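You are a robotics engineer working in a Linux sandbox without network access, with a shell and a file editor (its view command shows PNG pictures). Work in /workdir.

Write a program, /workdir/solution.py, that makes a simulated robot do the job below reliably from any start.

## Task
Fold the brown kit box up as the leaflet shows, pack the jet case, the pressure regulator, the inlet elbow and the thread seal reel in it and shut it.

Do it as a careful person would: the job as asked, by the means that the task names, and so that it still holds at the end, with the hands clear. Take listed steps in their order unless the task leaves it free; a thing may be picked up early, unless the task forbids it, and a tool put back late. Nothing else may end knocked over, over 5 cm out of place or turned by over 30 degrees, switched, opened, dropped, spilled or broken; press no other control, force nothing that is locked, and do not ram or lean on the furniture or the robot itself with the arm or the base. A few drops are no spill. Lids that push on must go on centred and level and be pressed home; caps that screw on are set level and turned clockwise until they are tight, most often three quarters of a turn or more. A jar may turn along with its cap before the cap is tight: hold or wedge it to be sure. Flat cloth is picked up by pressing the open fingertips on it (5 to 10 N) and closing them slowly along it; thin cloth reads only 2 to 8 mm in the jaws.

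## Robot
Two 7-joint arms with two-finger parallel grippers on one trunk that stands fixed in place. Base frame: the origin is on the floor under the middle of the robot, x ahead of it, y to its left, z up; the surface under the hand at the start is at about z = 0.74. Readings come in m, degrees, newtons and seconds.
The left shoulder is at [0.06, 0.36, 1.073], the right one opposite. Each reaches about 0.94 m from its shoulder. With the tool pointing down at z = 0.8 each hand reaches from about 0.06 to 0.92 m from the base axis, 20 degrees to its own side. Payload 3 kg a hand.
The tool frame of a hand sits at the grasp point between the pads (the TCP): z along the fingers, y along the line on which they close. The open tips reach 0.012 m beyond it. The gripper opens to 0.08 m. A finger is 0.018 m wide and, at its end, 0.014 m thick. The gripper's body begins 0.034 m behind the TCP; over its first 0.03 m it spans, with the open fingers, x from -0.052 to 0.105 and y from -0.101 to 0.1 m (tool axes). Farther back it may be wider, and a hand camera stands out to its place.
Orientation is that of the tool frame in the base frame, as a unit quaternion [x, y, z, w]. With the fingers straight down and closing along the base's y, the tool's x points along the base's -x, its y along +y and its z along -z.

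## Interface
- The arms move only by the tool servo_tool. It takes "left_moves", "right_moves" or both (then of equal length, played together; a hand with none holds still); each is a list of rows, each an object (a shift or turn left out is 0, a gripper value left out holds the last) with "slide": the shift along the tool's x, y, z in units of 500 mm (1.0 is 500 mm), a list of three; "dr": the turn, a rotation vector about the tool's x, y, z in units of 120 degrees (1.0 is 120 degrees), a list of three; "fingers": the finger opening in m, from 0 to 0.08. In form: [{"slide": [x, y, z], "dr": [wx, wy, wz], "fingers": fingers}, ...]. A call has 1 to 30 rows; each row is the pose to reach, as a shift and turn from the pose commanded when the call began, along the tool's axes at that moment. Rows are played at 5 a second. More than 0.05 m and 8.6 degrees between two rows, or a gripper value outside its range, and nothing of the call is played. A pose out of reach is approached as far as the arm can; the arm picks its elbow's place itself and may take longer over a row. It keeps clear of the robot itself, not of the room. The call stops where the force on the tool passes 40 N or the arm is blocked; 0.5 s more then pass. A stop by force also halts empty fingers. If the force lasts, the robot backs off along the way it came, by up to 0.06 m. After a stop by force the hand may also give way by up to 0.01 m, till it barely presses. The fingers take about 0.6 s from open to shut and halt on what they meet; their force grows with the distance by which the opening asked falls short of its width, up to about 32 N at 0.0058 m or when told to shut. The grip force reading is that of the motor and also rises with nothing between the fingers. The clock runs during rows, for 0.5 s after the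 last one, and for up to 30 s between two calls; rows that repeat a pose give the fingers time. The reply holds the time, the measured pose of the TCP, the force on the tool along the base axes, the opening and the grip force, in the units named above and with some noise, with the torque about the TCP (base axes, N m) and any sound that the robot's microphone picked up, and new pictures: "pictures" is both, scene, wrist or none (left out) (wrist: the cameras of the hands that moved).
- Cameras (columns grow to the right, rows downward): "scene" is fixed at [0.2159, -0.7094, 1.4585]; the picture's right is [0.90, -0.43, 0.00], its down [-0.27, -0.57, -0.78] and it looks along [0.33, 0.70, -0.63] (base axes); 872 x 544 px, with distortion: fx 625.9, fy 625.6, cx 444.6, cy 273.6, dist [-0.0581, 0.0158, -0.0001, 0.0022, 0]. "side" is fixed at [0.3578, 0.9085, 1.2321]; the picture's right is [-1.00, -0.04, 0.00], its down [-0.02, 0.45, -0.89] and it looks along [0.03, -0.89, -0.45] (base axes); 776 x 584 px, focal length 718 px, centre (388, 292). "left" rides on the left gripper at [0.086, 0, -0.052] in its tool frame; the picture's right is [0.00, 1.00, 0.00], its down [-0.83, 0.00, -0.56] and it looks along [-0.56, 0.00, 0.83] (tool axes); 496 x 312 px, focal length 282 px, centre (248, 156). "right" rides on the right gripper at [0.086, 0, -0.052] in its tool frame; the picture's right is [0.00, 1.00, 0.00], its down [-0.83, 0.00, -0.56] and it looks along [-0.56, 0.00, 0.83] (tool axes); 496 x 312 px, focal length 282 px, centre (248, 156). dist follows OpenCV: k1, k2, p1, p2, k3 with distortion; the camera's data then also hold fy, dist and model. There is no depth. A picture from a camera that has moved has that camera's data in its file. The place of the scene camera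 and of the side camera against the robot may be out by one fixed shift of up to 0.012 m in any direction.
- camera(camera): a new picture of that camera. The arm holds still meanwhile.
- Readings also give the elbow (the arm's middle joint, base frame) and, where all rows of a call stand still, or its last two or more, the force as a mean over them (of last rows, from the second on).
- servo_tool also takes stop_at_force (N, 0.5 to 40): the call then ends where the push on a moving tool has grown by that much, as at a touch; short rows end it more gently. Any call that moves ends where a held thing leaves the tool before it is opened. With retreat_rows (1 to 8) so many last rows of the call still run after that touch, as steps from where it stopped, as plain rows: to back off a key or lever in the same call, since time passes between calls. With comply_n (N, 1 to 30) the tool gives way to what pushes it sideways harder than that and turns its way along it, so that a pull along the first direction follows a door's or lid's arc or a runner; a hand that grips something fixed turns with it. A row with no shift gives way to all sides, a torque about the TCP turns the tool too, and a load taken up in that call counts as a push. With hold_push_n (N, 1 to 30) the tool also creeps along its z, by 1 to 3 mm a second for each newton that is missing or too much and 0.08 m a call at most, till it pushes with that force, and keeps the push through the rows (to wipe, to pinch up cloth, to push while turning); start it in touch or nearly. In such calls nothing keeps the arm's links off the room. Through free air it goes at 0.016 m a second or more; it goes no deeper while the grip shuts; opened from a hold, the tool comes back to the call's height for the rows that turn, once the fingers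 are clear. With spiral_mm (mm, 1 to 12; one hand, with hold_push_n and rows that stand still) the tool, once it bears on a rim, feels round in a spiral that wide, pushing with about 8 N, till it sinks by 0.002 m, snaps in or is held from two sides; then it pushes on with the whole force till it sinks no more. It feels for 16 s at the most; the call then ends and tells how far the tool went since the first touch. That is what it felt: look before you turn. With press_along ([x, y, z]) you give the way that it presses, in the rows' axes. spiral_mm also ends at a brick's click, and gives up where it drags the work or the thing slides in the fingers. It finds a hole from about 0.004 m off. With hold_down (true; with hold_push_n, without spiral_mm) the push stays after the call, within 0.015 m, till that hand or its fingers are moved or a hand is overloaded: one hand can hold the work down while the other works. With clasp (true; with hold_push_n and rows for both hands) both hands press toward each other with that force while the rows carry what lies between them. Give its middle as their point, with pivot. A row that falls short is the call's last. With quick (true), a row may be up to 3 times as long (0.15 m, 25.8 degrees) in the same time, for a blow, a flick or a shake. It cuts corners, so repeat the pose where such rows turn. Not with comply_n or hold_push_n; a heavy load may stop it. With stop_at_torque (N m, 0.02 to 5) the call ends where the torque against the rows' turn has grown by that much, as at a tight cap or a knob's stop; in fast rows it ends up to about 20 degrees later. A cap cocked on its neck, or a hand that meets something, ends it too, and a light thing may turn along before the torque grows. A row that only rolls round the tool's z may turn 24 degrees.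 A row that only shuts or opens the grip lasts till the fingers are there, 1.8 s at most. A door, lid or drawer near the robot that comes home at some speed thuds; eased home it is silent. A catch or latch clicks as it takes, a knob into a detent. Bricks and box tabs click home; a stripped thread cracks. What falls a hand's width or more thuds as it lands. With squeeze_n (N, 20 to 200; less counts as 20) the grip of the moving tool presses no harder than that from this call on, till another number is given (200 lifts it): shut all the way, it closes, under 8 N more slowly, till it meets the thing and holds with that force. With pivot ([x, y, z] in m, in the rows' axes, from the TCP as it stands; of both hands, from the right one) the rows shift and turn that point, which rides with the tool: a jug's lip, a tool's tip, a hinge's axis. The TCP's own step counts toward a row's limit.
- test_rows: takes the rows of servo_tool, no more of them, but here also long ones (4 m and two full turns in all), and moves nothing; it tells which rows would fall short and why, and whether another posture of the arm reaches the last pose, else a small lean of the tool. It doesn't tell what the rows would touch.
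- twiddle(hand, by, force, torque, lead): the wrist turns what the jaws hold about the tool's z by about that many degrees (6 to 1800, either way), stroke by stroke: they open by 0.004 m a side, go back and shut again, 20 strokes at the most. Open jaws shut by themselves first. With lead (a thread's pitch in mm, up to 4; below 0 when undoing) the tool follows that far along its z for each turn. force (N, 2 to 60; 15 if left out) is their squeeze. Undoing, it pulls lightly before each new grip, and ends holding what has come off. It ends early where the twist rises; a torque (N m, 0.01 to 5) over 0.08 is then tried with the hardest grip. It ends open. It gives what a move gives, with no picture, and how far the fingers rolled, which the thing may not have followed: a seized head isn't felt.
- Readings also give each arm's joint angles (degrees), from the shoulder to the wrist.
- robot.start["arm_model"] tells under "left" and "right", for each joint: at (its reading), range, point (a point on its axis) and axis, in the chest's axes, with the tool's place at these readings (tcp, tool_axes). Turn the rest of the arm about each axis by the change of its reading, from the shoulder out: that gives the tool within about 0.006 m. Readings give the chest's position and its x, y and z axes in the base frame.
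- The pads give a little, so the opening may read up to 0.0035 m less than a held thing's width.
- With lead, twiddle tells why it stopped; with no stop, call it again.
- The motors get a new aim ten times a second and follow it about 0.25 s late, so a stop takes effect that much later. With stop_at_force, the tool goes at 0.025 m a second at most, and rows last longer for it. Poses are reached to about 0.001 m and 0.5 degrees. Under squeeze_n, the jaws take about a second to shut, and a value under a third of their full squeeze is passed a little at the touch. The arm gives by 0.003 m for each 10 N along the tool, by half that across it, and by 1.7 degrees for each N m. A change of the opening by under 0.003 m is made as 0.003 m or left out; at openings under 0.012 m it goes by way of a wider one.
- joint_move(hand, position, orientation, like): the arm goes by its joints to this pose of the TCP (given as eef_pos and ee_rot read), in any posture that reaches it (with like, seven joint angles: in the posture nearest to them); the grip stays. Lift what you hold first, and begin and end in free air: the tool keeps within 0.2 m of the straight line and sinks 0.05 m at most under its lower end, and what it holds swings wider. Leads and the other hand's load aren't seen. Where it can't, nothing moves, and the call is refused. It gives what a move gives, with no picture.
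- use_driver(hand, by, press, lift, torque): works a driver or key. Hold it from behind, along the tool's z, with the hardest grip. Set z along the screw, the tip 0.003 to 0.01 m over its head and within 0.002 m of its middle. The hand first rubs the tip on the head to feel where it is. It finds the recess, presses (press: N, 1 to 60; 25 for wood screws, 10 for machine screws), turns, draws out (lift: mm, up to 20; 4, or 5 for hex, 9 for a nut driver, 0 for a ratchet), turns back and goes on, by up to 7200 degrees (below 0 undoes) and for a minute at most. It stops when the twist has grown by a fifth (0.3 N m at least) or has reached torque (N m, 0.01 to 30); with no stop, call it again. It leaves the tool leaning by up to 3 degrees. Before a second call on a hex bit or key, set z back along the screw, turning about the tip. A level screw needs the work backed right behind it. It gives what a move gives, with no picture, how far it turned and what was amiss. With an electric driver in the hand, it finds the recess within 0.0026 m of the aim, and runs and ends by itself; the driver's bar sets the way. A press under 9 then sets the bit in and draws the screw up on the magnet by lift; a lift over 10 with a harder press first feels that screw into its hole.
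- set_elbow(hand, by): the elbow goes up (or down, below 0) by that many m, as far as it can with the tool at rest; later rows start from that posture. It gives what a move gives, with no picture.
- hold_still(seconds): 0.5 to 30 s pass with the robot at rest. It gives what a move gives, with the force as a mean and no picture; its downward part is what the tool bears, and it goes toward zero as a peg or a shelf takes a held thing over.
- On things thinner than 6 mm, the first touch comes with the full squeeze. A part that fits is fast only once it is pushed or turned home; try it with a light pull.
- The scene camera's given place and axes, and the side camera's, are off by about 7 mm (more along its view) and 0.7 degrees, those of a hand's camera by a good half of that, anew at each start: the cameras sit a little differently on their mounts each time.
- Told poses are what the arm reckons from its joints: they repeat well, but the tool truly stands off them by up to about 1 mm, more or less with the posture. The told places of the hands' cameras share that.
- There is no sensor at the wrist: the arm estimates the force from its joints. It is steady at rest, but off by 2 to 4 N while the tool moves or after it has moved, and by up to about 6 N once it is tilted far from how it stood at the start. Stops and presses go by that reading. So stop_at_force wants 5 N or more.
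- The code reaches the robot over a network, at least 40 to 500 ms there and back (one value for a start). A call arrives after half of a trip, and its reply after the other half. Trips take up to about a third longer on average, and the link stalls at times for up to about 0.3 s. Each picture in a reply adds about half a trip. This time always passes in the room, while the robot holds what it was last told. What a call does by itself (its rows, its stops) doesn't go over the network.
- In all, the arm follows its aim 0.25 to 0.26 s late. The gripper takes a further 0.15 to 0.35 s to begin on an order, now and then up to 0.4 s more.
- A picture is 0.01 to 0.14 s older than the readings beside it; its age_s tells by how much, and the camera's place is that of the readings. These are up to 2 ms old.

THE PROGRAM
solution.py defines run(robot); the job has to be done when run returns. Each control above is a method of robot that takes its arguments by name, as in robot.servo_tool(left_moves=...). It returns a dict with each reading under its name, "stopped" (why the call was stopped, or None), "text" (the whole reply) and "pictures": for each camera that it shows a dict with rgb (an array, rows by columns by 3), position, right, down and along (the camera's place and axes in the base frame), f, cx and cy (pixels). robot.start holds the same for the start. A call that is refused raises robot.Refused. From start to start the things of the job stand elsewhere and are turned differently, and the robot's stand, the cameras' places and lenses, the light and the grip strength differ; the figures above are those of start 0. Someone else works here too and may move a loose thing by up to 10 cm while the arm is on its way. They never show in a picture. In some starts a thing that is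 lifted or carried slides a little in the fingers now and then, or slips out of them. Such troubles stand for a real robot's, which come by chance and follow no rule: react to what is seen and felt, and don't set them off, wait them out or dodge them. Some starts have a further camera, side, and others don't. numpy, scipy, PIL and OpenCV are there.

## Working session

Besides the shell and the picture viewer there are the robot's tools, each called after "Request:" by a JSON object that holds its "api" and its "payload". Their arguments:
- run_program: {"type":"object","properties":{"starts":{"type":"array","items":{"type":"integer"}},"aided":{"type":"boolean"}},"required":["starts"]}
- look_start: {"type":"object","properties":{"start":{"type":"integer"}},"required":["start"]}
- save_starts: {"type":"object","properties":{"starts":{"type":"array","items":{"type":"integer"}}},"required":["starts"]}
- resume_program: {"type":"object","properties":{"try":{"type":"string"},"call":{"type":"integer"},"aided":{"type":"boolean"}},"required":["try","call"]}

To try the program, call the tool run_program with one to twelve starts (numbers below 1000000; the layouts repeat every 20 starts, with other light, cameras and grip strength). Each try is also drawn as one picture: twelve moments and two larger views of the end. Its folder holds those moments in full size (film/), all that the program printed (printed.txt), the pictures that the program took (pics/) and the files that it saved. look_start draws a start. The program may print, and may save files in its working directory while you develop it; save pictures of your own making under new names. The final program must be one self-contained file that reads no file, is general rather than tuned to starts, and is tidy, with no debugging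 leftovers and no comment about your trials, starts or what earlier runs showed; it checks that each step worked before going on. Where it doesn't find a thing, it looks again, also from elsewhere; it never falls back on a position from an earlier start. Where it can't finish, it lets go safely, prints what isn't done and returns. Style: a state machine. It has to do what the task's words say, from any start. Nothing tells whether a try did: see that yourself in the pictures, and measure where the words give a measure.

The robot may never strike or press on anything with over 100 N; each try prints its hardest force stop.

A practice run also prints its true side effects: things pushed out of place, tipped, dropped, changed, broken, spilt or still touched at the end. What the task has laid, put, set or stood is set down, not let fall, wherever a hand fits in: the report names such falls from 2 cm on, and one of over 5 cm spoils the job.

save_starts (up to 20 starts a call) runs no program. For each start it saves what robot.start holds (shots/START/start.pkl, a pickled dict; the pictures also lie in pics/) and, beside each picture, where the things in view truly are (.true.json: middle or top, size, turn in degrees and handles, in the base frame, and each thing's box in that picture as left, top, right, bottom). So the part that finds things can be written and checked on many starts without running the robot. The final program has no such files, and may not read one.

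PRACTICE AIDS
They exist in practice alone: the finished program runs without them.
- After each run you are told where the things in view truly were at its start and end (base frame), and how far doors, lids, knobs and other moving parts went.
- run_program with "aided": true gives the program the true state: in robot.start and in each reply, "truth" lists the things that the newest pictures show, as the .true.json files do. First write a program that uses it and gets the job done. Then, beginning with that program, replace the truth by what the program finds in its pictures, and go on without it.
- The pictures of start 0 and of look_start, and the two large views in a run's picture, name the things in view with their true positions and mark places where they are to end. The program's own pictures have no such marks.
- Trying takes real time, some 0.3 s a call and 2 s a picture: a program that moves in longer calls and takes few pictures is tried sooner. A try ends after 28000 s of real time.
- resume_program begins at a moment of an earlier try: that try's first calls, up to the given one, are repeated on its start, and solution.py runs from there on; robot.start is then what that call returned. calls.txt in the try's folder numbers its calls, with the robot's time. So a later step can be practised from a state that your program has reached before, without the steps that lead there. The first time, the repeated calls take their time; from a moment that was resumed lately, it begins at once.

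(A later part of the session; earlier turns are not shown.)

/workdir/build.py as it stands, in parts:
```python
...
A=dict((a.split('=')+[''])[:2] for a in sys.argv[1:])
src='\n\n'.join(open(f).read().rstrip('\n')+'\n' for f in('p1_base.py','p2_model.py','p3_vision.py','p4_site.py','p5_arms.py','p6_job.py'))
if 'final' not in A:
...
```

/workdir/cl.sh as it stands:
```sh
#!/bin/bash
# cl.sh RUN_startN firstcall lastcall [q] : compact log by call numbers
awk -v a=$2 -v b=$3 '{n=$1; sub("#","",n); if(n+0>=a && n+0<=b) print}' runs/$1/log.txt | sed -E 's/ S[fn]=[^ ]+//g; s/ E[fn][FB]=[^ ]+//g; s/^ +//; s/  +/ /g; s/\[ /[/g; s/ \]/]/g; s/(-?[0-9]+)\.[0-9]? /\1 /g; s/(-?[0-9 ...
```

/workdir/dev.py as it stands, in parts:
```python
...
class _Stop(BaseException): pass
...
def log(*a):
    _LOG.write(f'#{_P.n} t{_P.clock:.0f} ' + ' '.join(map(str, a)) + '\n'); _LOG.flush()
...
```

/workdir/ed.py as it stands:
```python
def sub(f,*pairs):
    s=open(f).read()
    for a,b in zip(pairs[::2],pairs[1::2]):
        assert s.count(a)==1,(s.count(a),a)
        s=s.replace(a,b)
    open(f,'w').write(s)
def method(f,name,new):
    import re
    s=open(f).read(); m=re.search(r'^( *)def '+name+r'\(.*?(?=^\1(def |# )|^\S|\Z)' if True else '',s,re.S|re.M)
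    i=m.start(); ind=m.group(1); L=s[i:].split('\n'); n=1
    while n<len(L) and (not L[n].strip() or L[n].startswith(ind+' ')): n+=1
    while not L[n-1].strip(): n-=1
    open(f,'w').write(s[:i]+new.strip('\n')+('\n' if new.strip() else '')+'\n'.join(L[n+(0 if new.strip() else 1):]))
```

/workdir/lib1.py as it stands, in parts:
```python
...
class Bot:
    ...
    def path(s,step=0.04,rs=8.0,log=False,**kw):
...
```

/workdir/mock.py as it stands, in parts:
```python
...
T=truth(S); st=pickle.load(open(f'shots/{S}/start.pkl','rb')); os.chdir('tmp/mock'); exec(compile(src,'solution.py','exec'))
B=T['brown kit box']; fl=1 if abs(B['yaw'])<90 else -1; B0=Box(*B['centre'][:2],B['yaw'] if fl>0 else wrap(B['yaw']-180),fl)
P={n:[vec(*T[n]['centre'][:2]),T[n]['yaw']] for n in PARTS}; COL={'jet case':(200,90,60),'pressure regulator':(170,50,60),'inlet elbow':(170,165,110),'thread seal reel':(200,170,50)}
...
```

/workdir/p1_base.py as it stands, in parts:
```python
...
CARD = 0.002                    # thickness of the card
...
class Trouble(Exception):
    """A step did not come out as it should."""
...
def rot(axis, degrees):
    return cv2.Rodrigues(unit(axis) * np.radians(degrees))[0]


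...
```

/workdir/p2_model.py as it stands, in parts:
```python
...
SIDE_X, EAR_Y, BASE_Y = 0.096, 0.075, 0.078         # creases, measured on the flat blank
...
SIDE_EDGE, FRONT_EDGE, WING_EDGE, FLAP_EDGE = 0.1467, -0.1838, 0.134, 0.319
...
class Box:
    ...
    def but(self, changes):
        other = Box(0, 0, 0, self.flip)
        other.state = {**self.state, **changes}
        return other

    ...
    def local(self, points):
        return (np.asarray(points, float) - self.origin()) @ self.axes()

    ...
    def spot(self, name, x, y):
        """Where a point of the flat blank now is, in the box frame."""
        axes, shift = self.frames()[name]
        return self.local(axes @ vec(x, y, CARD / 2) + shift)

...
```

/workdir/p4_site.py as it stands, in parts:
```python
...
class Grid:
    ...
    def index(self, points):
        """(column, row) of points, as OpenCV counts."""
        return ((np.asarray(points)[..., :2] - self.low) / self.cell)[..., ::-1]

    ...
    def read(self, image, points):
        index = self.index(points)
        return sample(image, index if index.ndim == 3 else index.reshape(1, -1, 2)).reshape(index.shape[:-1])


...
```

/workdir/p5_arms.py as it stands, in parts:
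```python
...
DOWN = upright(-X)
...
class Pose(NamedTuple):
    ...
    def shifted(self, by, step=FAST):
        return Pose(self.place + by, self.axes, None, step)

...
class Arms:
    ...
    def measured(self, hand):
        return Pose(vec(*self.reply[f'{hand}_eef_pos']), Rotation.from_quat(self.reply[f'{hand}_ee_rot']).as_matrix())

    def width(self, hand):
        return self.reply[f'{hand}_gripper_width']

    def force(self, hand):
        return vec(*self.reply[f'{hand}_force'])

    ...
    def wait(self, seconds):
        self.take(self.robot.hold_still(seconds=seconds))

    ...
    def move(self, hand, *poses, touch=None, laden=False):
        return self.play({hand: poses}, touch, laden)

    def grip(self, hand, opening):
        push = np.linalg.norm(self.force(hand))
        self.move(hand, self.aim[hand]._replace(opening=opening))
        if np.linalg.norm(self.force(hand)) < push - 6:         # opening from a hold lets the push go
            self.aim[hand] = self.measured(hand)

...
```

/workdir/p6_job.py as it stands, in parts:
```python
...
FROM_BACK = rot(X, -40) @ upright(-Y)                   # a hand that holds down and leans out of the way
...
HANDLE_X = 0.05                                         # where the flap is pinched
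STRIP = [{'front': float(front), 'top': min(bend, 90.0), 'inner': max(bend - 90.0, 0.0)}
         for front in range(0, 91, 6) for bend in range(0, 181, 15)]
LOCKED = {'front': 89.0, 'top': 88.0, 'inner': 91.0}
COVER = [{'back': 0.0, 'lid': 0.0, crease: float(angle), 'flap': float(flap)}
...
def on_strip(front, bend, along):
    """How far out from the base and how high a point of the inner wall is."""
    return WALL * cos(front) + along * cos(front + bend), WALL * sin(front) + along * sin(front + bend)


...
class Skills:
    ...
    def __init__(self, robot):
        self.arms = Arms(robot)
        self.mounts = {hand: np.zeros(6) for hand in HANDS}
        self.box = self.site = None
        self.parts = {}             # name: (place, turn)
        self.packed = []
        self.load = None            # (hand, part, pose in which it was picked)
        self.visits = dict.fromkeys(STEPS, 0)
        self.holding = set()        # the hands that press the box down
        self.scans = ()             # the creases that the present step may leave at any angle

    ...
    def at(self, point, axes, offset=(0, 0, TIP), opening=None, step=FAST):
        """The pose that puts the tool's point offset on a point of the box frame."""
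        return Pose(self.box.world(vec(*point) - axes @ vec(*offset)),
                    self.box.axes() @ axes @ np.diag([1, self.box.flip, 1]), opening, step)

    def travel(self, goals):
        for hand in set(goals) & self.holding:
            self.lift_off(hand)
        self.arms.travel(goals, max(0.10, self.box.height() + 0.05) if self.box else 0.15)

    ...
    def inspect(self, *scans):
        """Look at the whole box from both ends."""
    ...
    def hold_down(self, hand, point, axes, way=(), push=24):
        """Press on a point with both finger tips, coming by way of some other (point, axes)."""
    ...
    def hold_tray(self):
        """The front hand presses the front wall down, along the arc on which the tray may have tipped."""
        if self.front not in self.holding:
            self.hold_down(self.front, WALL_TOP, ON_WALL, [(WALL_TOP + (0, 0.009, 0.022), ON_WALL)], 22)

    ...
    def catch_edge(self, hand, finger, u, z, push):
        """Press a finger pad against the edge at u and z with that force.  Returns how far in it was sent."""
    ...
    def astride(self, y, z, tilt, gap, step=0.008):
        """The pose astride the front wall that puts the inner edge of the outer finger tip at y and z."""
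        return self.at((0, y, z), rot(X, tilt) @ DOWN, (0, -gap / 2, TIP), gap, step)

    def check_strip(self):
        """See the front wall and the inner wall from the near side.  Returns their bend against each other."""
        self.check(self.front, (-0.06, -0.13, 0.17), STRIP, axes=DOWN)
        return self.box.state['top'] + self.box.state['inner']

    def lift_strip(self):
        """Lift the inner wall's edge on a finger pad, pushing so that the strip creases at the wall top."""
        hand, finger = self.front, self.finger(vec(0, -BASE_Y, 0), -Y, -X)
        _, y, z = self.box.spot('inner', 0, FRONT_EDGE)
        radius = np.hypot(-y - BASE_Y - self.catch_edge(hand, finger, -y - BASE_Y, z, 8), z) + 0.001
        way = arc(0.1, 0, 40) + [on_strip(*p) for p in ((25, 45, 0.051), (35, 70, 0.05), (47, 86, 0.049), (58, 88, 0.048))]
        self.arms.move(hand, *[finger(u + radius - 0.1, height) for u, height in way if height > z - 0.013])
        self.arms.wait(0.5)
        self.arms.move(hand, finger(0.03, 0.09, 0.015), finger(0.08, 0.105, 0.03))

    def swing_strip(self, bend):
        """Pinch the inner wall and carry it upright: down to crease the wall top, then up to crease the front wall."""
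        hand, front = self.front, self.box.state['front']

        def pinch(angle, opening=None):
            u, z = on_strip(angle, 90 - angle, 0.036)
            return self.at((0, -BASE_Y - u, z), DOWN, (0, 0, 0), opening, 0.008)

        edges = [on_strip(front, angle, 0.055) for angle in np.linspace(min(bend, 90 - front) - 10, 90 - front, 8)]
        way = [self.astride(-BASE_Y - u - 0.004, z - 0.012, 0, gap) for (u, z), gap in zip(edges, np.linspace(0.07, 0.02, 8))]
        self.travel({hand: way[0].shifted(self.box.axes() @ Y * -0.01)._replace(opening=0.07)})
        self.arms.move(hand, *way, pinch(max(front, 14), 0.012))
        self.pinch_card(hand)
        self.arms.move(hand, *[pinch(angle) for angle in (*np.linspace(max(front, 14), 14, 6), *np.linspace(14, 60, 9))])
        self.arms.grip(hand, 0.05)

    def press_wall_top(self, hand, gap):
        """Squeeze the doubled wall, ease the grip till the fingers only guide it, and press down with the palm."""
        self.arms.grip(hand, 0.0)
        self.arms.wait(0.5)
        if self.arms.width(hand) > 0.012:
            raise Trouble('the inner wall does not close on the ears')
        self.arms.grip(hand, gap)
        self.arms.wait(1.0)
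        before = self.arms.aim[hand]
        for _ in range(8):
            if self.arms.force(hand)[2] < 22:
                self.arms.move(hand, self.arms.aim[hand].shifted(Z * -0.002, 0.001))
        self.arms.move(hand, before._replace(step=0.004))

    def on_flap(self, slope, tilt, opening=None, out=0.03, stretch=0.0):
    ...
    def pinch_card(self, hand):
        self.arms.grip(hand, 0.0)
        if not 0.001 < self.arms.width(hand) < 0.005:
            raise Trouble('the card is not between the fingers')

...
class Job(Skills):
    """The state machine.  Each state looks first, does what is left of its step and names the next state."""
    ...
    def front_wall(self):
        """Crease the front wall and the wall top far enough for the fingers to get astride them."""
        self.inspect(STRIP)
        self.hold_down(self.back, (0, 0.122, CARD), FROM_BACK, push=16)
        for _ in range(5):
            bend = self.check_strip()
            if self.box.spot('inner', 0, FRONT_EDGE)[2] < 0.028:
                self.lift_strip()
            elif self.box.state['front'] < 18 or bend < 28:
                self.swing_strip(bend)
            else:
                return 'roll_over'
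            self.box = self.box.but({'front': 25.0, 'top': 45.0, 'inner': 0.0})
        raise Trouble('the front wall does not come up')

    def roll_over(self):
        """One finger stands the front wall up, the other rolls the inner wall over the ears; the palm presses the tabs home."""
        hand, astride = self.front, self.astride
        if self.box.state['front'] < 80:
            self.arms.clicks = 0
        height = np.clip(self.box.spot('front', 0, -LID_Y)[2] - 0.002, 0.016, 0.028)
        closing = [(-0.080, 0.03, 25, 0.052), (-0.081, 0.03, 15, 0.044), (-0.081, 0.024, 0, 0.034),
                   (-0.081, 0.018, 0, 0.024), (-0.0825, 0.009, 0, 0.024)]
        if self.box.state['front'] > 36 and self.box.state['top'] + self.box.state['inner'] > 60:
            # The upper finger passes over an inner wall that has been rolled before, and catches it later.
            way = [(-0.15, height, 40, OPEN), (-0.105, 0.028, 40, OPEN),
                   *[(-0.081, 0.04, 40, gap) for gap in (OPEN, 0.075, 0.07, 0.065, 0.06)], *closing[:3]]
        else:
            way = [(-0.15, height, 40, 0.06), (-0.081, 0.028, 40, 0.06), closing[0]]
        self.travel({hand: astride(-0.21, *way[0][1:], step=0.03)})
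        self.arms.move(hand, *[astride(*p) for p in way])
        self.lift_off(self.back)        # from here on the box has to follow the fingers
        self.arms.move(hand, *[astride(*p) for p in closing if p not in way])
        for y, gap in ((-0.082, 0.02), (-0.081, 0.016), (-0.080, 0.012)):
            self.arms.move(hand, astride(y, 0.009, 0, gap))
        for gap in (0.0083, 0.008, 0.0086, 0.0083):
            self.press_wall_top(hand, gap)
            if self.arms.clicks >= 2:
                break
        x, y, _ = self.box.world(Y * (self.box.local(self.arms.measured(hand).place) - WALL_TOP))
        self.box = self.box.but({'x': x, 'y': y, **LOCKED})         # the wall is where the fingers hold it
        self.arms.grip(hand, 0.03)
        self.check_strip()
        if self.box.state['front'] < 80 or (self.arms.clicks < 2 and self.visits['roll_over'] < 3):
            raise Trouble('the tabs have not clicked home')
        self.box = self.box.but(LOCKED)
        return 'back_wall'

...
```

```bash
cd /workdir; W=160 ./cl.sh 080_start32 200 280
```

```text
#201 STATE front_wall
#202 s l [-1 126 25] F[-3 -1 -2] w79 B[0.538, -0.06, 0.741]1 LBE=90 RBE=90 LS=89 RS=90
#203 s l [-14 256 153] F[-2 -3 -1] w0 WT=41 LFE=84 FW=5 RFE=84
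#203 s r [-14 -170 173] F[-0 0 0] w0
#204 s l [-19 280 171] F[-1 -0 -1] w0
#204 s r [-20 -159 171] F[0 -1 1] w0
#206 fit n297 sh0.000 (0.537,-0.059,0.9) err(-0.8,1.2,-0.1) tilt0 front=10/5 top=31/41
#207 s l [-4 163 121] F[-4 -1 -1] w79
#208 s l [0 122 45] F[-5 -1 -0] w79
#209 s l [0 123 17] F[-8 0 16] w79
#210 s r [-60 -129 181] F[-0 -0 0] w0
#211 fit n176 sh0.001 (0.537,-0.061,0.8) err(-0.7,-1.0,-0.2) tilt0 front=6 top=43 inner=-2/-1
#212 s r [0 -150 39] F[-0 -0 0] w69
#213 s r [0 -127 47] F[-1 -0 0] w12 IW=5 WT=68 FW=10
#214 s r [-0 -127 47] F[-0 0 0] w2 IW=7 WT=71
#215 s r [-0 -104 79] F[-1 -2 1] w2 IW=-2 WT=38 FW=54 LFE=86 RFE=86
#216 s r [-0 -103 78] F[-0 1 1] w50 B[0.538, -0.059, 0.745]1 IW=2 BW=3 WT=44 FW=31 LFE=84
#217 s r [-59 -129 181] F[-0 0 -0] w0 B[0.538, -0.06, 0.741]1 BW=-0
#218 fit n169 sh0.000 (0.538,-0.061,0.8) err(-0.4,-1.1,-0.2) tilt0 front=26 top=42 inner=-2/1
#218 STATE roll_over
#219 s r [-0 -195 49] F[0 -0 0] w60 WT=41 FW=24 RFE=84
#220 s r [-0 -61 52] F[1 -2 2] w52 WT=83 IW=9 FW=90 LFE=94 RFE=94
#221 s l [-0 124 25] F[-2 -3 -2] w79
#222 s r [0 -70 21] F[0 -0 5] w24 B[0.539, -0.064, 0.741]1 IW=61 WT=98 LFE=90 RFE=90
#223 s r [0 -71 21] F[1 0 3] w22 IW=65
#224 s r [0 -72 21] F[0 0 4] w18 IW=80 WT=86
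#225 s r [0 -74 21] F[-0 -0 6] w14 IW=96 WT=75
#226 s r [0 -74 21] F[0 1 5] w7 B[0.538, -0.06, 0.741]1 IW=108 WT=72
#228 s r [-0 -74 21] F[0 1 1] w14 IW=105
#230 s r [0 -74 20] F[-1 -0 7] w9
#231 s r [0 -73 20] F[-1 0 10] w9
#232 s r [0 -73 20] F[-2 -0 15] w9
#233 s r [0 -73 20] F[-4 -1 20] w9
#234 s r [1 -73 20] F[-6 -2 24] w9
#235 s r [0 -74 20] F[0 1 1] w9
#236 s r [0 -74 20] F[0 0 3] w7 IW=108
#238 s r [0 -73 20] F[-0 1 0] w11 IW=103
#240 s r [0 -73 20] F[-2 0 5] w10
#241 s r [0 -73 20] F[-3 -0 10] w10
#242 s r [0 -73 20] F[-5 -1 15] w10
#243 s r [0 -73 20] F[-5 -0 19] w10
#244 s r [0 -73 19] F[-7 -1 24] w10
#245 s r [-0 -74 20] F[-0 1 1] w10
#246 s r [-0 -74 20] F[-0 0 1] w7 IW=109
#248 s r [0 -74 20] F[-0 0 1] w9 IW=107
#250 s r [0 -74 20] F[-2 -0 5] w9
#251 s r [0 -73 20] F[-1 0 9] w9
#252 s r [0 -73 20] F[-3 -1 14] w9
#253 s r [0 -73 20] F[-5 -1 19] w9
#254 s r [0 -73 20] F[-7 -2 24] w9
#255 s r [0 -74 20] F[-0 0 1] w9
#256 s r [0 -74 20] F[-0 0 0] w7 IW=104 WT=76
#258 s r [0 -74 20] F[-0 0 0] w9 IW=107 WT=71
#260 s r [0 -74 20] F[-2 -0 5] w9
#261 s r [0 -74 20] F[-3 -1 10] w9
#262 s r [0 -74 20] F[-2 -2 14] w9
#263 s r [0 -73 20] F[-4 -3 19] w9
#264 s r [1 -73 20] F[-6 -4 23] w9
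#265 s r [-0 -73 20] F[0 0 1] w9
#266 s r [-0 -75 20] F[-0 0 0] w30
#267 s r [-59 -129 180] F[0 -0 -0] w0
#268 s r [-60 -130 183] F[-0 -0 -0] w0
#269 fit n211 sh0.000 (0.536,-0.061,0.4) err(-0.9,-1.0,-0.6) tilt0 front=90 top=90/71 inner=90
#269 TROUBLE roll_over the tabs have not clicked home ['roll_over']
#270 s l [-0 125 25] F[-2 -1 -3] w79
#271 s l [-52 482 299] F[-2 -0 0] w79
#272 s r [-58 -129 182] F[-0 -0 0] w80
#273 s r [-60 -359 300] F[-0 0 1] w80
#274 s r [-58 -358 299] F[-0 -0 1] w80
#275 t r [-58 -358 299] F[-0 -0 1] w80
```

```bash
cd /workdir && cat > x5.py <<'EOF'

def _st(self, hand, tag):
    r = self.arms.reply; T = {t['name'].replace('brown kit box ', ''): t.get('now') for t in r.get('truth', [])}
    log('ST', tag, f"w={r[hand+'_gripper_width']*1000:.2f} gf={r[hand+'_grip_force']} z={self.box.local(self.arms.measured(hand).place)[2]*1000:.1f} Fz={self.arms.force(hand)[2]:.1f}", T.get('front wall'), T.get('wall top'), T.get('inner wall'), 'clicks', self.arms.clicks)
def _exp(self, hand, gap):
    for gap in (0.0083, 0.0077, 0.0073, 0.0069, 0.0065, 0.006, 0.0073):
        self.arms.grip(hand, 0.0); self.arms.wait(0.5); _st(self, hand, 'sq')
        self.arms.grip(hand, gap); _st(self, hand, gap); self.arms.wait(1.0); _st(self, hand, gap)
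    for _ in range(8):
        if self.arms.force(hand)[2] < 22:
            self.arms.move(hand, self.arms.aim[hand].shifted(Z * -0.002, 0.001)); _st(self, hand, 'press')
    raise _Stop()
Job.press_wall_top = _exp
def _fw(self):
    self.box = self.box.but({'y': -0.0605, 'front': 6.0, 'top': 43.0, 'inner': 0.0})
    self.swing_strip(43)
    self.box = self.box.but({'front': 25.0})
    return 'roll_over'
Job.front_wall = _fw
EOF
python3 build.py resume=076_start32:201 from=front_wall extra=x5.py
```

```text
201 front_wall
```

Request:
{"api": "resume_program", "payload": {"try": "076_start32", "call": 201, "aided": true}}

```text
start 32: the program ran to its end; ended at 481 s after 45 calls; force stops 0; side effects: kit box front is still touched; kit box inner is still touched; picture: runs/081_start32/film.png
truly, at the start (base frame, m): brown kit box middle [0.515, -0.04, 0.741], turned 21.0 degrees; jet case middle [0.528, -0.348, 0.75], turned -160.0 degrees; brown kit box inside top [0.514, -0.038, 0.742], turned 21.0 degrees; pressure regulator middle [0.638, -0.358, 0.751], turned 165.0 degrees; inlet elbow middle [0.447, 0.483, 0.75], turned -104.0 degrees; thread seal reel middle [0.704, 0.37, 0.749], turned -82.0 degrees; brown kit box right lid wing middle [0.547, 0.192, 0.741], turned to 0.0 degrees (shut 90.0, open 0.0); brown kit box right back ear middle [0.592, 0.099, 0.741], turned to 0.0 degrees (shut 90.0, open 0.0); brown kit box lid middle [0.444, 0.15, 0.741], turned to -0.0 degrees (shut 90.0, open 0.0); brown kit box lid flap middle [0.41, 0.239, 0.741], turned to 0.0 degrees (shut 90.0, open 0.0); brown kit box back wall middle [0.478, 0.057, 0.741], turned to -0.0 degrees (shut 90.0, open 0.0); brown kit box inner wall middle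 [0.571, -0.189, 0.741], turned to -0.0 degrees (shut 90.0, open 0.0); brown kit box wall top middle [0.561, -0.163, 0.741], turned to -0.0 degrees (shut 90.0, open 0.0); brown kit box front wall middle [0.551, -0.137, 0.741], turned to -0.0 degrees (shut 90.0, open 0.0); brown kit box right side middle [0.629, 0.003, 0.741], turned to 0.0 degrees (shut 90.0, open 0.0); brown kit box left front ear middle [0.438, -0.18, 0.741], turned to -0.0 degrees (shut 90.0, open 0.0)
truly, at the end (base frame, m): brown kit box middle [0.539, -0.059, 0.741], turned 1.0 degrees; jet case middle [0.522, -0.402, 0.75], turned 180.0 degrees; brown kit box inside top [0.539, -0.057, 0.743], turned 1.0 degrees; pressure regulator middle [0.637, -0.402, 0.751], turned 179.0 degrees; inlet elbow middle [0.447, 0.483, 0.75], turned -104.0 degrees; thread seal reel middle [0.704, 0.37, 0.749], turned -82.0 degrees; brown kit box front wall middle [0.54, -0.137, 0.767], turned to 90.0 degrees (shut 90.0, open 0.0); brown kit box inner wall middle [0.54, -0.131, 0.768], turned to 102.7 degrees (shut 90.0, open 0.0); brown kit box back wall middle [0.537, 0.045, 0.742], turned to -0.3 degrees (shut 90.0, open 0.0); brown kit box wall top middle [0.54, -0.134, 0.792], turned to 77.7 degrees (shut 90.0, open 0.0); brown kit box right front ear middle [0.607, -0.133, 0.766], turned to 89.6 degrees (shut 90.0, open 0.0); brown kit box left front ear middle [0.473, -0.135, 0.766], turned to 89.6 degrees (shut 90.0, open 0.0); brown kit box left back ear middle [0.469, 0.016, 0.767], turned to 89.2 degrees (shut 90.0, open 0.0); brown kit box lid middle [0.536, 0.144, 0.741], turned to 0.0 degrees (shut 90.0, open 0.0); brown kit box right back ear middle [0.606, 0.018, 0.767], turned to 89.2 degrees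 (shut 90.0, open 0.0); brown kit box right side middle [0.635, -0.057, 0.767], turned to 90.0 degrees (shut 90.0, open 0.0)
truly, parts that move: brown kit box right lid wing turns from 90 (shut) to 0 (open) degrees: 0 at the start, 0 to 0.2 on the way, 0.2 at the end; brown kit box right back ear turns from 90 (shut) to 0 (open) degrees: 0 at the start, 0 to 90.4 on the way, 89.2 at the end; brown kit box lid turns from 90 (shut) to 0 (open) degrees: -0 at the start, -0.1 to 0.3 on the way, 0 at the end; brown kit box lid flap turns from 90 (shut) to 0 (open) degrees: 0 at the start, 0 to 0.2 on the way, 0.2 at the end; brown kit box back wall turns from 90 (shut) to 0 (open) degrees: -0 at the start, -0.3 to 2.3 on the way, -0.3 at the end; brown kit box inner wall turns from 90 (shut) to 0 (open) degrees: -0 at the start, -2.3 to 110.5 on the way, 102.7 at the end; brown kit box wall top turns from 90 (shut) to 0 (open) degrees: -0 at the start, -0 to 97.8 on the way, 77.7 at the end; brown kit box front wall turns from 90 (shut) to 0 (open) degrees: -0 at the start, -0 to 90 on the way, 90 at the end
stopped by harness []
```

```bash
cd /workdir; grep " ST " runs/081_start32/log.txt | cut -d' ' -f1,4-
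```

```text
#215 sq w=7.60 gf=13.0 z=21.7 Fz=6.6 89.9 69.9 110.3 clicks 0
#216 0.0083 w=8.70 gf=6.1 z=21.9 Fz=0.8 89.8 70.9 107.7 clicks 0
#217 0.0083 w=8.70 gf=6.1 z=21.9 Fz=0.8 89.8 70.9 107.8 clicks 0
#219 sq w=7.80 gf=4.0 z=21.7 Fz=0.6 89.8 72.8 107.4 clicks 0
#220 0.0077 w=7.80 gf=3.5 z=21.7 Fz=0.6 89.8 72.9 107.3 clicks 0
#221 0.0077 w=7.80 gf=3.8 z=21.7 Fz=0.6 89.8 72.9 107.3 clicks 0
#223 sq w=7.80 gf=4.1 z=21.7 Fz=0.5 89.8 73.2 107.0 clicks 0
#224 0.0073 w=7.80 gf=3.6 z=21.7 Fz=0.5 89.8 73.2 107.0 clicks 0
#225 0.0073 w=7.80 gf=3.3 z=21.7 Fz=0.6 89.8 73.3 107.0 clicks 0
#227 sq w=7.80 gf=3.4 z=21.7 Fz=0.5 89.8 73.4 106.8 clicks 0
#228 0.0069 w=7.80 gf=3.9 z=21.7 Fz=0.5 89.8 73.5 106.8 clicks 0
#229 0.0069 w=7.80 gf=3.6 z=21.7 Fz=0.6 89.8 73.5 106.7 clicks 0
#231 sq w=7.80 gf=3.8 z=21.7 Fz=0.6 89.8 73.7 106.5 clicks 0
#232 0.0065 w=7.80 gf=3.4 z=21.7 Fz=0.6 89.8 73.7 106.5 clicks 0
#233 0.0065 w=7.80 gf=4.1 z=21.7 Fz=0.6 89.8 73.7 106.5 clicks 0
#235 sq w=7.80 gf=2.9 z=21.7 Fz=0.6 89.8 73.9 106.3 clicks 0
#236 0.006 w=7.80 gf=7.7 z=21.6 Fz=0.6 89.8 74.0 106.2 clicks 0
#237 0.006 w=7.80 gf=7.8 z=21.7 Fz=0.6 89.8 74.1 106.1 clicks 0
#239 sq w=7.60 gf=25.6 z=21.6 Fz=0.6 89.8 74.2 106.1 clicks 0
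#240 0.0073 w=7.60 gf=26.6 z=21.7 Fz=0.8 89.8 74.2 106.1 clicks 0
#241 0.0073 w=7.60 gf=26.0 z=21.6 Fz=0.9 89.8 74.3 106.0 clicks 0
#242 press w=7.60 gf=25.9 z=21.6 Fz=8.1 89.8 74.3 106.0 clicks 0
#243 press w=7.60 gf=25.7 z=21.6 Fz=13.8 89.8 74.5 105.8 clicks 0
#244 press w=7.60 gf=26.4 z=21.5 Fz=15.4 89.8 75.1 105.3 clicks 0
#245 press w=7.60 gf=25.9 z=21.4 Fz=21.6 89.9 76.0 104.3 clicks 0
#246 press w=7.60 gf=26.3 z=21.4 Fz=26.2 90.0 77.5 102.9 clicks 0
```

```bash
cd /workdir && python3 - <<'EOF'
s=open('x5.py').read()
a=s.index('def _exp'); b=s.index('Job.press_wall_top')
s=s[:a]+'''def _exp(self, hand, gap):
    for gap in (0.0075, 0.007, 0.0065, 0.006, 0.007):
        self.arms.grip(hand, gap); _st(self, hand, gap); self.arms.wait(1.0); _st(self, hand, gap)
        if self.visits['survey'] < 5: self.visits['survey'] += 1; self.arms.grip(hand, 0.012); self.arms.wait(0.5); _st(self, hand, 'open')
    for _ in range(8):
        if self.arms.force(hand)[2] < 22:
            self.arms.move(hand, self.arms.aim[hand].shifted(Z * -0.002, 0.001)); _st(self, hand, 'press')
    raise _Stop()
'''+s[b:]
open('x5.py','w').write(s)
EOF
python3 build.py resume=076_start32:201 from=front_wall extra=x5.py
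```

```text
201 front_wall
```

Request:
{"api": "resume_program", "payload": {"try": "076_start32", "call": 201, "aided": true}}

```text
start 32: the program ran to its end; ended at 446 s after 29 calls; force stops 1, the hardest at 40 N; side effects: none; picture: runs/082_start32/film.png
truly, at the start (base frame, m): brown kit box middle [0.515, -0.04, 0.741], turned 21.0 degrees; jet case middle [0.528, -0.348, 0.75], turned -160.0 degrees; brown kit box inside top [0.514, -0.038, 0.742], turned 21.0 degrees; pressure regulator middle [0.638, -0.358, 0.751], turned 165.0 degrees; inlet elbow middle [0.447, 0.483, 0.75], turned -104.0 degrees; thread seal reel middle [0.704, 0.37, 0.749], turned -82.0 degrees; brown kit box right lid wing middle [0.547, 0.192, 0.741], turned to 0.0 degrees (shut 90.0, open 0.0); brown kit box right back ear middle [0.592, 0.099, 0.741], turned to 0.0 degrees (shut 90.0, open 0.0); brown kit box lid middle [0.444, 0.15, 0.741], turned to -0.0 degrees (shut 90.0, open 0.0); brown kit box lid flap middle [0.41, 0.239, 0.741], turned to 0.0 degrees (shut 90.0, open 0.0); brown kit box back wall middle [0.478, 0.057, 0.741], turned to -0.0 degrees (shut 90.0, open 0.0); brown kit box inner wall middle [0.571, -0.189, 0.741], turned to -0.0 degrees (shut 90.0, open 0.0); brown kit box wall top middle [0.561, -0.163, 0.741], turned to -0.0 degrees (shut 90.0, open 0.0); brown kit box front wall middle [0.551, -0.137, 0.741], turned to -0.0 degrees (shut 90.0, open 0.0); brown kit box right side middle [0.629, 0.003, 0.741], turned to 0.0 degrees (shut 90.0, open 0.0); brown kit box left front ear middle [0.438, -0.18, 0.741], turned to -0.0 degrees (shut 90.0, open 0.0)
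truly, at the end (base frame, m): brown kit box middle [0.54, 0.021, 0.741], turned 1.0 degrees; jet case middle [0.522, -0.402, 0.75], turned 180.0 degrees; brown kit box inside top [0.54, 0.022, 0.743], turned 1.0 degrees; pressure regulator middle [0.637, -0.402, 0.751], turned 179.0 degrees; inlet elbow middle [0.447, 0.483, 0.75], turned -104.0 degrees; thread seal reel middle [0.704, 0.37, 0.749], turned -82.0 degrees; brown kit box inner wall middle [0.542, -0.118, 0.779], turned to 1.4 degrees (shut 90.0, open 0.0); brown kit box wall top middle [0.542, -0.108, 0.754], turned to 56.8 degrees (shut 90.0, open 0.0); brown kit box front wall middle [0.542, -0.082, 0.746], turned to 10.9 degrees (shut 90.0, open 0.0); brown kit box left front ear middle [0.473, -0.059, 0.767], turned to 83.1 degrees (shut 90.0, open 0.0); brown kit box right front ear middle [0.609, -0.057, 0.767], turned to 83.3 degrees (shut 90.0, open 0.0); brown kit box left side middle [0.443, 0.019, 0.767], turned to 88.2 degrees (shut 90.0, open 0.0); brown kit box right side middle [0.637, 0.022, 0.767], turned to 88.4 degrees (shut 90.0, open 0.0); brown kit box left back ear middle [0.47, 0.095, 0.767], turned to 89.7 degrees (shut 90.0, open 0.0); brown kit box right back ear middle [0.608, 0.097, 0.767], turned to 89.7 degrees (shut 90.0, open 0.0); brown kit box back wall middle [0.539, 0.124, 0.741], turned to -0.0 degrees (shut 90.0, open 0.0)
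truly, parts that move: brown kit box right lid wing turns from 90 (shut) to 0 (open) degrees: 0 at the start, 0 to 0.3 on the way, 0.3 at the end; brown kit box right back ear turns from 90 (shut) to 0 (open) degrees: 0 at the start, 0 to 90.4 on the way, 89.7 at the end; brown kit box lid turns from 90 (shut) to 0 (open) degrees: -0 at the start, -0 to 0.3 on the way, 0 at the end; brown kit box lid flap turns from 90 (shut) to 0 (open) degrees: 0 at the start, 0 to 0.2 on the way, 0.2 at the end; brown kit box back wall turns from 90 (shut) to 0 (open) degrees: -0 at the start, -1.4 to 2.2 on the way, -0 at the end; brown kit box inner wall turns from 90 (shut) to 0 (open) degrees: -0 at the start, -3.5 to 7.9 on the way, 1.4 at the end; brown kit box wall top turns from 90 (shut) to 0 (open) degrees: -0 at the start, -0 to 82.8 on the way, 56.8 at the end; brown kit box front wall turns from 90 (shut) to 0 (open) degrees: -0 at the start, -0.1 to 39.3 on the way, 10.9 at the end
locking the front wall: stopped in row 17 (left hand): the force on the tool passed its limit at 40 N (the readings are from after the stop); the commanded pose is now the measured one
Traceback (most recent call last):
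  File "solution.py", line 1688, in run
    try: job.run(state)
         ~~~~~~~^^^^^^^
  File "solution.py", line 1557, in run
    state = getattr(self, state)()
  File "solution.py", line 1669, in g
    try: return f(self)
                ~^^^^^^
  File "solution.py", line 1385, in roll_over
    self.lift_off(self.back)        # from here on the box has to follow the fingers
    ~~~~~~~~~~~~~^^^^^^^^^^^
  File "solution.py", line 919, in lift_off
    self.holding.remove(hand)
    ~~~~~~~~~~~~~~~~~~~^^^^^^
KeyError: 'left'
```

```bash
cd /workdir; grep " ST " runs/082_start32/log.txt | cut -d' ' -f1,4-
```

```text
(no output)
```

```bash
cd /workdir && W=160 ./cl.sh 082_start32 200 222; echo; W=160 ./cl.sh 081_start32 200 212;  echo; W=170 N=90 ./cl.sh 080_start32 280 370 | grep -E "=|STATE|TROUBLE|txt"
```

```text
#202 s r [0 -149 39] F[-0 -0 0] w70 B[0.538, -0.06, 0.741]1 WT=41 FW=5 LBE=90 RBE=90 RFE=84 LFE=84
#203 s r [0 -127 50] F[-2 -1 8] w12 IW=8 WT=79 FW=-0
#204 s r [0 -127 49] F[-1 -3 7] w2 WT=83
#205 s r [0 -108 81] F[-2 -11 7] w3 IW=-4 WT=62 FW=39
#206 s r [0 -112 82] F[-0 0 0] w50 B[0.538, -0.058, 0.744]1 IW=2 WT=50 FW=21
#206 STATE roll_over
#207 s r [-0 -185 42] F[1 -0 3] w59 B[0.538, -0.058, 0.741]1 FW=9
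#208 s r [-0 -194 48] F[0 0 0] w59 WT=44 FW=12
#209 s r [3 -92 58] F[0 -0 0] w59 B[0.54, -0.039, 0.741]1 WT=65 FW=17 LS=88
#209 txt ['stopped in row 17 (left hand): the force on the tool passed its limit at 40 N
#209 TROUBLE roll_over stopped in row 17 (left hand): the force on the tool passed its limit at 40 N
#210 s r [3 -92 58] F[0 -0 1] w79 WT=57
#211 s r [-65 -359 299] F[-0 0 1] w79 RS=88
#212 s r [-64 -358 299] F[-1 0 0] w79
#213 s l [1 129 18] F[-2 -1 -2] w79
#214 s l [0 129 31] F[-4 0 -3] w79
#215 s l [-50 482 299] F[-0 1 -0] w79
#216 s l [-31 361 429] F[-2 0 -1] w0
#216 s r [-41 -238 429] F[-1 0 -0] w0
#219 s l [-11 361 409] F[-3 0 -0] w0
#219 s r [-21 -238 409] F[-0 -0 1] w0
#220 s l [-12 360 409] F[-3 2 -2] w0
#222 fit n881 sh0.000 (0.539,-0.037,0.5) err(-2.0,0.9,-0.5) tilt0 front=25/17 top=44/57

#202 s r [0 -149 39] F[-0 -0 0] w70 B[0.538, -0.06, 0.741]1 WT=41 FW=5 LBE=90 RBE=90 RFE=84 LFE=84
#203 s r [-0 -127 47] F[-0 -0 1] w11 IW=5 WT=70 FW=9
#204 s r [-0 -127 47] F[-0 -0 1] w2 IW=7 FW=11
#205 s r [-0 -104 79] F[-0 -4 2] w2 IW=-2 WT=38 FW=56 RFE=86 LFE=86
#206 s r [0 -105 80] F[-0 0 0] w50 B[0.538, -0.059, 0.745]1 IW=1 BW=2 WT=44 FW=31 RFE=84 LFE=84
#206 STATE roll_over
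#207 s r [0 -195 48] F[1 0 1] w60 B[0.538, -0.06, 0.741]1 BW=-0 WT=41 FW=25
#208 s r [-0 -61 51] F[-0 -0 2] w52 WT=84 IW=8 FW=90 RFE=93 LFE=93 RS=89
#209 s l [-1 123 25] F[-3 -0 -4] w79
#210 s r [0 -70 21] F[-0 0 5] w22 IW=63 WT=98 RFE=90 LFE=90
#211 s r [0 -70 21] F[-1 1 5] w22
#212 s r [0 -72 21] F[-1 1 6] w18 B[0.538, -0.063, 0.741]1 IW=79 WT=87

#282 fit n1053 sh0.000 (0.535,-0.061,0.2) err(-2.0,-0.8,-0.8) tilt0 front=86/90 top=90/71 inner=90/107
#282 STATE front_wall
#286 fit n290 sh0.000 (0.536,-0.061,0.5) err(-1.3,-0.6,-0.5) tilt0 front=86/90 top=90/71 inner=90/107
#291 fit n208 sh0.000 (0.536,-0.061,0.4) err(-0.9,-1.0,-0.6) tilt0 front=90 top=90/71 inner=90
#295 s r [3 -13 90] F[-0 -1 -0] w80 B[0.54, -0.039, 0.756]1 BW=10 IW=64 WT=54 FW=83
#295 txt ['stopped in row 17 (left hand): the force on the tool passed its limit at 40 N
#295 TROUBLE front_wall stopped in row 17 (left hand): the force on the tool passed its limit at 40 N
#297 s r [-58 -359 299] F[-0 0 0] w80 B[0.54, -0.042, 0.741]1 BW=-0
#300 s l [-53 482 297] F[-3 -1 -0] w79 FW=52 LFE=87 RFE=87
#308 fit n1018 sh0.000 (0.539,-0.041,0.8) err(-0.9,1.3,-0.2) tilt0 front=48/52 top=87/53 inner=13/63
#308 STATE front_wall
#311 fit n292 sh0.000 (0.540,-0.041,1.1) err(-0.3,1.3,0.1) tilt0 front=49/52 top=90/53 inner=16/63
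#318 fit n290 sh0.000 (0.540,-0.044,1.0) err(0.0,-1.7,0.0) tilt0 front=53 top=32/53 inner=0/63
#318 STATE roll_over
#320 s r [-1 -63 51] F[-1 -2 1] w52 FW=81
#321 s l [-0 126 24] F[-3 -2 -3] w80 B[0.54, -0.028, 0.744]1 FW=57
#322 s r [-0 -69 26] F[-1 0 1] w28 B[0.541, -0.012, 0.744]1 FW=35 WT=25 IW=97
#322 txt ['stopped in row 6 (right hand): the held thing left the tool; the commanded pose is now the measured one']
#325 s r [0 -72 22] F[-1 1 3] w25 B[0.541, -0.015, 0.741]1 FW=38 WT=9 IW=111
#329 TROUBLE roll_over the inner wall does not close on the ears ['roll_over', 'press_wall_top']
#330 s l [-0 125 24] F[-4 -1 -2] w80 WT=6
#331 s l [-52 464 299] F[-3 -0 -2] w80 IW=113
#332 s r [0 -74 20] F[-1 0 2] w79 B[0.541, -0.018, 0.741]1 WT=36 IW=86
#333 s r [-66 -376 299] F[-0 0 0] w79 IW=65 WT=30 FW=40
#334 txt ['right hand out of reach, approached as far as the arm can: row 1']
#341 fit n1008 sh0.000 (0.540,-0.017,1.3) err(-0.5,1.1,0.3) tilt0 front=36/40 top=88/30 inner=-2/65
#346 STATE front_wall
#349 fit n307 sh0.000 (0.539,-0.060,0.2) err(0.1,1.1,0.2) tilt0 front=38/41 top=88/30 inner=-1/65
#355 fit n291 sh0.000 (0.539,-0.063,0.2) err(-0.1,-2.1,0.2) tilt0 front=40 top=48/30 inner=-0/65
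#355 STATE roll_over
#357 s r [-0 -63 52] F[1 -5 1] w52 IW=76 FW=78
#358 s l [0 126 23] F[-4 -0 -3] w79 B[0.539, -0.05, 0.743]0 WT=34 FW=63
#358 txt ['stopped in row 3 (right hand): the held thing left the tool; the commanded pose is now the measured one']
#361 s r [-0 -69 28] F[0 0 1] w28 B[0.539, -0.029, 0.746]0 FW=35 WT=22 IW=99
```

```bash
cd /workdir && cat > tmp/e.py <<'EOF'
from ed import *
f='p6_job.py'
method(f,'swing_strip','''
    def swing_strip(self, bend):
        """Pinch the inner wall and carry it upright: down to crease the wall top, then up to crease the front wall."""
        hand, front = self.front, self.box.state['front']

        def pinch(angle, slope=90, along=0.036, opening=None):
            u, z = on_strip(angle, slope - angle, along)
            return self.at((0, -BASE_Y - u, z), rot(X, 90 - slope) @ DOWN, (0, 0, 0), opening, 0.008)

        slope, low = np.clip(front + bend, 65, 100), min(front, 14)
        self.travel({hand: pinch(front, slope, 0.075, 0.06)._replace(step=0.03)})
        self.arms.move(hand, pinch(front, slope))
        self.pinch_card(hand)
        self.arms.move(hand, *[pinch(angle) for angle in np.linspace(front, low, 5)],
                       *[pinch(angle, 90, along) for angle, along in np.linspace((low, 0.036), (62, 0.042), 9)])
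        self.arms.grip(hand, 0.05)
''')
sub(f,"if self.box.spot('inner', 0, FRONT_EDGE)[2] < 0.028:","if self.box.state['front'] + bend < 36:",
"radius = np.hypot(-y - BASE_Y - self.catch_edge(hand, finger, -y - BASE_Y, z, 8), z) + 0.001",
"radius = max(np.hypot(-y - BASE_Y - self.catch_edge(hand, finger, -y - BASE_Y, z, 8), z) + 0.001, 0.096)",
"        self.holding.remove(hand)\n","        self.holding.discard(hand)\n")
EOF
python3 -c "import sys; sys.path.insert(0,'.'); exec(open('tmp/e.py').read())" && python3 build.py resume=076_start32:201 from=front_wall extra=x5.py
```

```text
201 front_wall
```

Request:
{"api": "resume_program", "payload": {"try": "076_start32", "call": 201, "aided": true}}

```text
start 32: the program ran to its end; ended at 446 s after 38 calls; force stops 0; side effects: kit box front is still touched; kit box inner is still touched; kit box roll is still touched; picture: runs/083_start32/film.png
truly, at the start (base frame, m): brown kit box middle [0.515, -0.04, 0.741], turned 21.0 degrees; jet case middle [0.528, -0.348, 0.75], turned -160.0 degrees; brown kit box inside top [0.514, -0.038, 0.742], turned 21.0 degrees; pressure regulator middle [0.638, -0.358, 0.751], turned 165.0 degrees; inlet elbow middle [0.447, 0.483, 0.75], turned -104.0 degrees; thread seal reel middle [0.704, 0.37, 0.749], turned -82.0 degrees; brown kit box right lid wing middle [0.547, 0.192, 0.741], turned to 0.0 degrees (shut 90.0, open 0.0); brown kit box right back ear middle [0.592, 0.099, 0.741], turned to 0.0 degrees (shut 90.0, open 0.0); brown kit box lid middle [0.444, 0.15, 0.741], turned to -0.0 degrees (shut 90.0, open 0.0); brown kit box lid flap middle [0.41, 0.239, 0.741], turned to 0.0 degrees (shut 90.0, open 0.0); brown kit box back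 wall middle [0.478, 0.057, 0.741], turned to -0.0 degrees (shut 90.0, open 0.0); brown kit box inner wall middle [0.571, -0.189, 0.741], turned to -0.0 degrees (shut 90.0, open 0.0); brown kit box wall top middle [0.561, -0.163, 0.741], turned to -0.0 degrees (shut 90.0, open 0.0); brown kit box front wall middle [0.551, -0.137, 0.741], turned to -0.0 degrees (shut 90.0, open 0.0); brown kit box right side middle [0.629, 0.003, 0.741], turned to 0.0 degrees (shut 90.0, open 0.0); brown kit box left front ear middle [0.438, -0.18, 0.741], turned to -0.0 degrees (shut 90.0, open 0.0)
truly, at the end (base frame, m): brown kit box middle [0.539, -0.059, 0.741], turned 1.0 degrees; jet case middle [0.522, -0.402, 0.75], turned 180.0 degrees; brown kit box inside top [0.539, -0.057, 0.743], turned 1.0 degrees; pressure regulator middle [0.637, -0.402, 0.751], turned 179.0 degrees; inlet elbow middle [0.447, 0.483, 0.75], turned -104.0 degrees; thread seal reel middle [0.704, 0.37, 0.749], turned -82.0 degrees; brown kit box front wall middle [0.54, -0.137, 0.767], turned to 89.6 degrees (shut 90.0, open 0.0); brown kit box inner wall middle [0.54, -0.131, 0.767], turned to 96.6 degrees (shut 90.0, open 0.0); brown kit box back wall middle [0.538, 0.045, 0.741], turned to -0.1 degrees (shut 90.0, open 0.0); brown kit box wall top middle [0.54, -0.134, 0.792], turned to 83.8 degrees (shut 90.0, open 0.0); brown kit box right front ear middle [0.607, -0.133, 0.766], turned to 89.6 degrees (shut 90.0, open 0.0); brown kit box left front ear middle [0.473, -0.135, 0.766], turned to 89.6 degrees (shut 90.0, open 0.0); brown kit box left back ear middle [0.47, 0.016, 0.766], turned to 89.0 degrees (shut 90.0, open 0.0); brown kit box lid middle [0.537, 0.144, 0.741], turned to 0.0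 degrees (shut 90.0, open 0.0); brown kit box right back ear middle [0.607, 0.018, 0.766], turned to 89.0 degrees (shut 90.0, open 0.0); brown kit box right side middle [0.635, -0.057, 0.767], turned to 90.0 degrees (shut 90.0, open 0.0)
truly, parts that move: brown kit box right lid wing turns from 90 (shut) to 0 (open) degrees: 0 at the start, 0 to 0.2 on the way, 0.2 at the end; brown kit box right back ear turns from 90 (shut) to 0 (open) degrees: 0 at the start, 0 to 90.4 on the way, 89 at the end; brown kit box lid turns from 90 (shut) to 0 (open) degrees: -0 at the start, -0 to 0.3 on the way, 0 at the end; brown kit box lid flap turns from 90 (shut) to 0 (open) degrees: 0 at the start, 0 to 0.2 on the way, 0.2 at the end; brown kit box back wall turns from 90 (shut) to 0 (open) degrees: -0 at the start, -0.1 to 4.5 on the way, -0.1 at the end; brown kit box inner wall turns from 90 (shut) to 0 (open) degrees: -0 at the start, -2.4 to 109.4 on the way, 96.6 at the end; brown kit box wall top turns from 90 (shut) to 0 (open) degrees: -0 at the start, -0 to 98.1 on the way, 83.8 at the end; brown kit box front wall turns from 90 (shut) to 0 (open) degrees: -0 at the start, -0 to 90.2 on the way, 89.6 at the end
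stopped by harness []
```

```bash
cd /workdir; W=160 ./cl.sh 083_start32 200 208; grep " ST " runs/083_start32/log.txt | cut -d' ' -f1,4-
```

```text
#202 s r [-0 -160 72] F[0 0 1] w60 B[0.538, -0.06, 0.741]1 WT=41 LBE=90 RBE=90 FW=5 RFE=84 LFE=84
#203 s r [-0 -143 37] F[0 0 1] w60
#204 s r [-0 -142 36] F[-0 2 1] w2 IW=6 WT=51 FW=8
#205 s r [0 -102 86] F[1 -3 1] w2 B[0.538, -0.06, 0.746]1 IW=-2 BW=3 WT=34 FW=56 RFE=86 LFE=86
#206 s r [-0 -101 85] F[-0 -0 0] w49 IW=1 WT=42 FW=33 RFE=84 LFE=84
#206 STATE roll_over
#207 s r [0 -194 48] F[0 -1 1] w59 B[0.538, -0.06, 0.741]1 BW=-0 FW=24
#208 s r [0 -61 51] F[-0 -0 2] w51 WT=84 IW=9 FW=90 RFE=93 LFE=93 RS=89
#216 0.0075 w=7.60 gf=22.1 z=21.1 Fz=1.0 89.9 71.8 108.4 clicks 0
#217 0.0075 w=7.60 gf=22.3 z=21.2 Fz=0.9 89.9 71.9 108.3 clicks 0
#219 open w=13.30 gf=5.0 z=21.4 Fz=0.8 89.3 73.9 99.2 clicks 0
#220 0.007 w=7.60 gf=13.3 z=21.4 Fz=0.6 89.9 70.8 109.3 clicks 0
#221 0.007 w=7.60 gf=13.4 z=21.4 Fz=0.6 89.9 70.9 109.3 clicks 0
#223 open w=12.20 gf=0.9 z=21.3 Fz=0.6 89.4 72.1 102.5 clicks 0
#224 0.0065 w=7.80 gf=8.9 z=21.3 Fz=0.7 89.9 71.4 108.7 clicks 0
#225 0.0065 w=7.80 gf=8.3 z=21.3 Fz=0.6 89.9 71.5 108.6 clicks 0
#227 open w=12.20 gf=1.3 z=21.3 Fz=0.6 89.4 72.1 102.5 clicks 0
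#228 0.006 w=7.60 gf=13.6 z=21.2 Fz=0.5 89.9 70.8 109.4 clicks 0
#229 0.006 w=7.60 gf=13.3 z=21.2 Fz=0.4 89.9 70.8 109.3 clicks 0
#231 open w=12.20 gf=0.8 z=21.2 Fz=0.4 89.5 71.9 102.8 clicks 0
#232 0.007 w=7.80 gf=8.8 z=21.2 Fz=0.4 89.9 71.4 108.7 clicks 0
#233 0.007 w=7.80 gf=8.8 z=21.2 Fz=0.3 89.9 71.5 108.7 clicks 0
#234 press w=7.80 gf=8.4 z=21.1 Fz=5.3 89.9 71.6 108.6 clicks 0
#235 press w=7.80 gf=8.1 z=20.5 Fz=8.4 89.7 76.8 103.5 clicks 0
#236 press w=7.80 gf=9.0 z=20.0 Fz=11.2 89.6 80.2 100.2 clicks 0
#237 press w=7.80 gf=9.8 z=19.1 Fz=13.2 89.6 83.3 97.2 clicks 0
#238 press w=7.80 gf=9.4 z=19.0 Fz=19.0 89.6 83.5 97.0 clicks 2
#239 press w=7.80 gf=9.5 z=19.0 Fz=23.9 89.6 83.8 96.7 clicks 2
```

```bash
cd /workdir && cat > tmp/e.py <<'EOF'
from ed import *
f='p6_job.py'
method(f,'press_wall_top','''
    def press_wall_top(self, hand, gap):
        """Close the fingers so lightly that they only guide the doubled wall, and press it down with the palm."""
        self.arms.grip(hand, 0.012)
        self.arms.grip(hand, gap)
        self.arms.wait(0.5)
        if self.arms.width(hand) > 0.0115:
            raise Trouble('the inner wall does not close on the ears')
        before = self.arms.aim[hand]
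        for _ in range(8):
            if self.arms.force(hand)[2] < 23:
                self.arms.move(hand, self.arms.aim[hand].shifted(Z * -0.002, 0.001))
        self.arms.move(hand, before._replace(step=0.004))
''')
sub(f,'''        for gap in (0.0083, 0.008, 0.0086, 0.0083):
            self.press_wall_top(hand, gap)
            if self.arms.clicks >= 2:
                break
''','''        for gap in (0.007, 0.0066, 0.0074, 0.007):
            self.press_wall_top(hand, gap)
            if self.arms.clicks >= 2:
                self.press_wall_top(hand, 0.009)
                break
''',
'''STRIP = [{'front': float(front), 'top': min(bend, 90.0), 'inner': max(bend - 90.0, 0.0)}
         for front in range(0, 91, 6) for bend in range(0, 181, 15)]
''','''UNROLLED, ROLLED = ([{'front': float(front), 'top': min(bend, 90.0), 'inner': max(bend - 90.0, 0.0)}
                     for front in range(0, 91, 6) for bend in bends] for bends in (range(0, 76, 15), range(75, 181, 15)))
''',
"(-0.06, -0.13, 0.17), STRIP,","(-0.06, -0.13, 0.17), self.strip,",
"self.inspect(STRIP)","self.inspect(self.strip)",
"        self.scans = ()  ","        self.strip = UNROLLED       # the shapes that the front wall and the inner wall may have\n        self.scans = ()  ",
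'''follow the fingers
''','''follow the fingers
        self.strip = ROLLED
        self.scans = (ROLLED,)
''',
"if self.box.state['front'] > 36 and self.box.state['top'] + self.box.state['inner'] > 60:","if self.box.state['front'] > 36 and self.strip is ROLLED:")
EOF
python3 -c "import sys; sys.path.insert(0,'.'); exec(open('tmp/e.py').read())"; grep -n "STRIP" p*.py; cat > x5.py <<'EOF'

_pw = Job.press_wall_top
def _exp(self, hand, gap):
    if self.visits['roll_over'] == 1:
        self.arms.grip(hand, 0.007)
        self.arms.grip(hand, 0.05)
        self.hold_down(self.back, (0, 0.122, CARD), FROM_BACK, push=16)
        self.arms.move(hand, self.astride(-0.105, 0.025, 0, 0.05), self.astride(-0.135, 0.035, 0, 0.05), self.astride(-0.135, 0.1, 0, 0.08))
        raise Trouble('test')
    _pw(self, hand, gap)
Job.press_wall_top = _exp
_init = Job.front_wall
def _fw(self):
    if self.strip is not ROLLED: self.strip = UNROLLED
    return _init(self)
Job.front_wall = _fw
EOF
python3 build.py resume=076_start32:201 from=front_wall extra=x5.py stop=back_wall max=3
```

```text
201 front_wall
```

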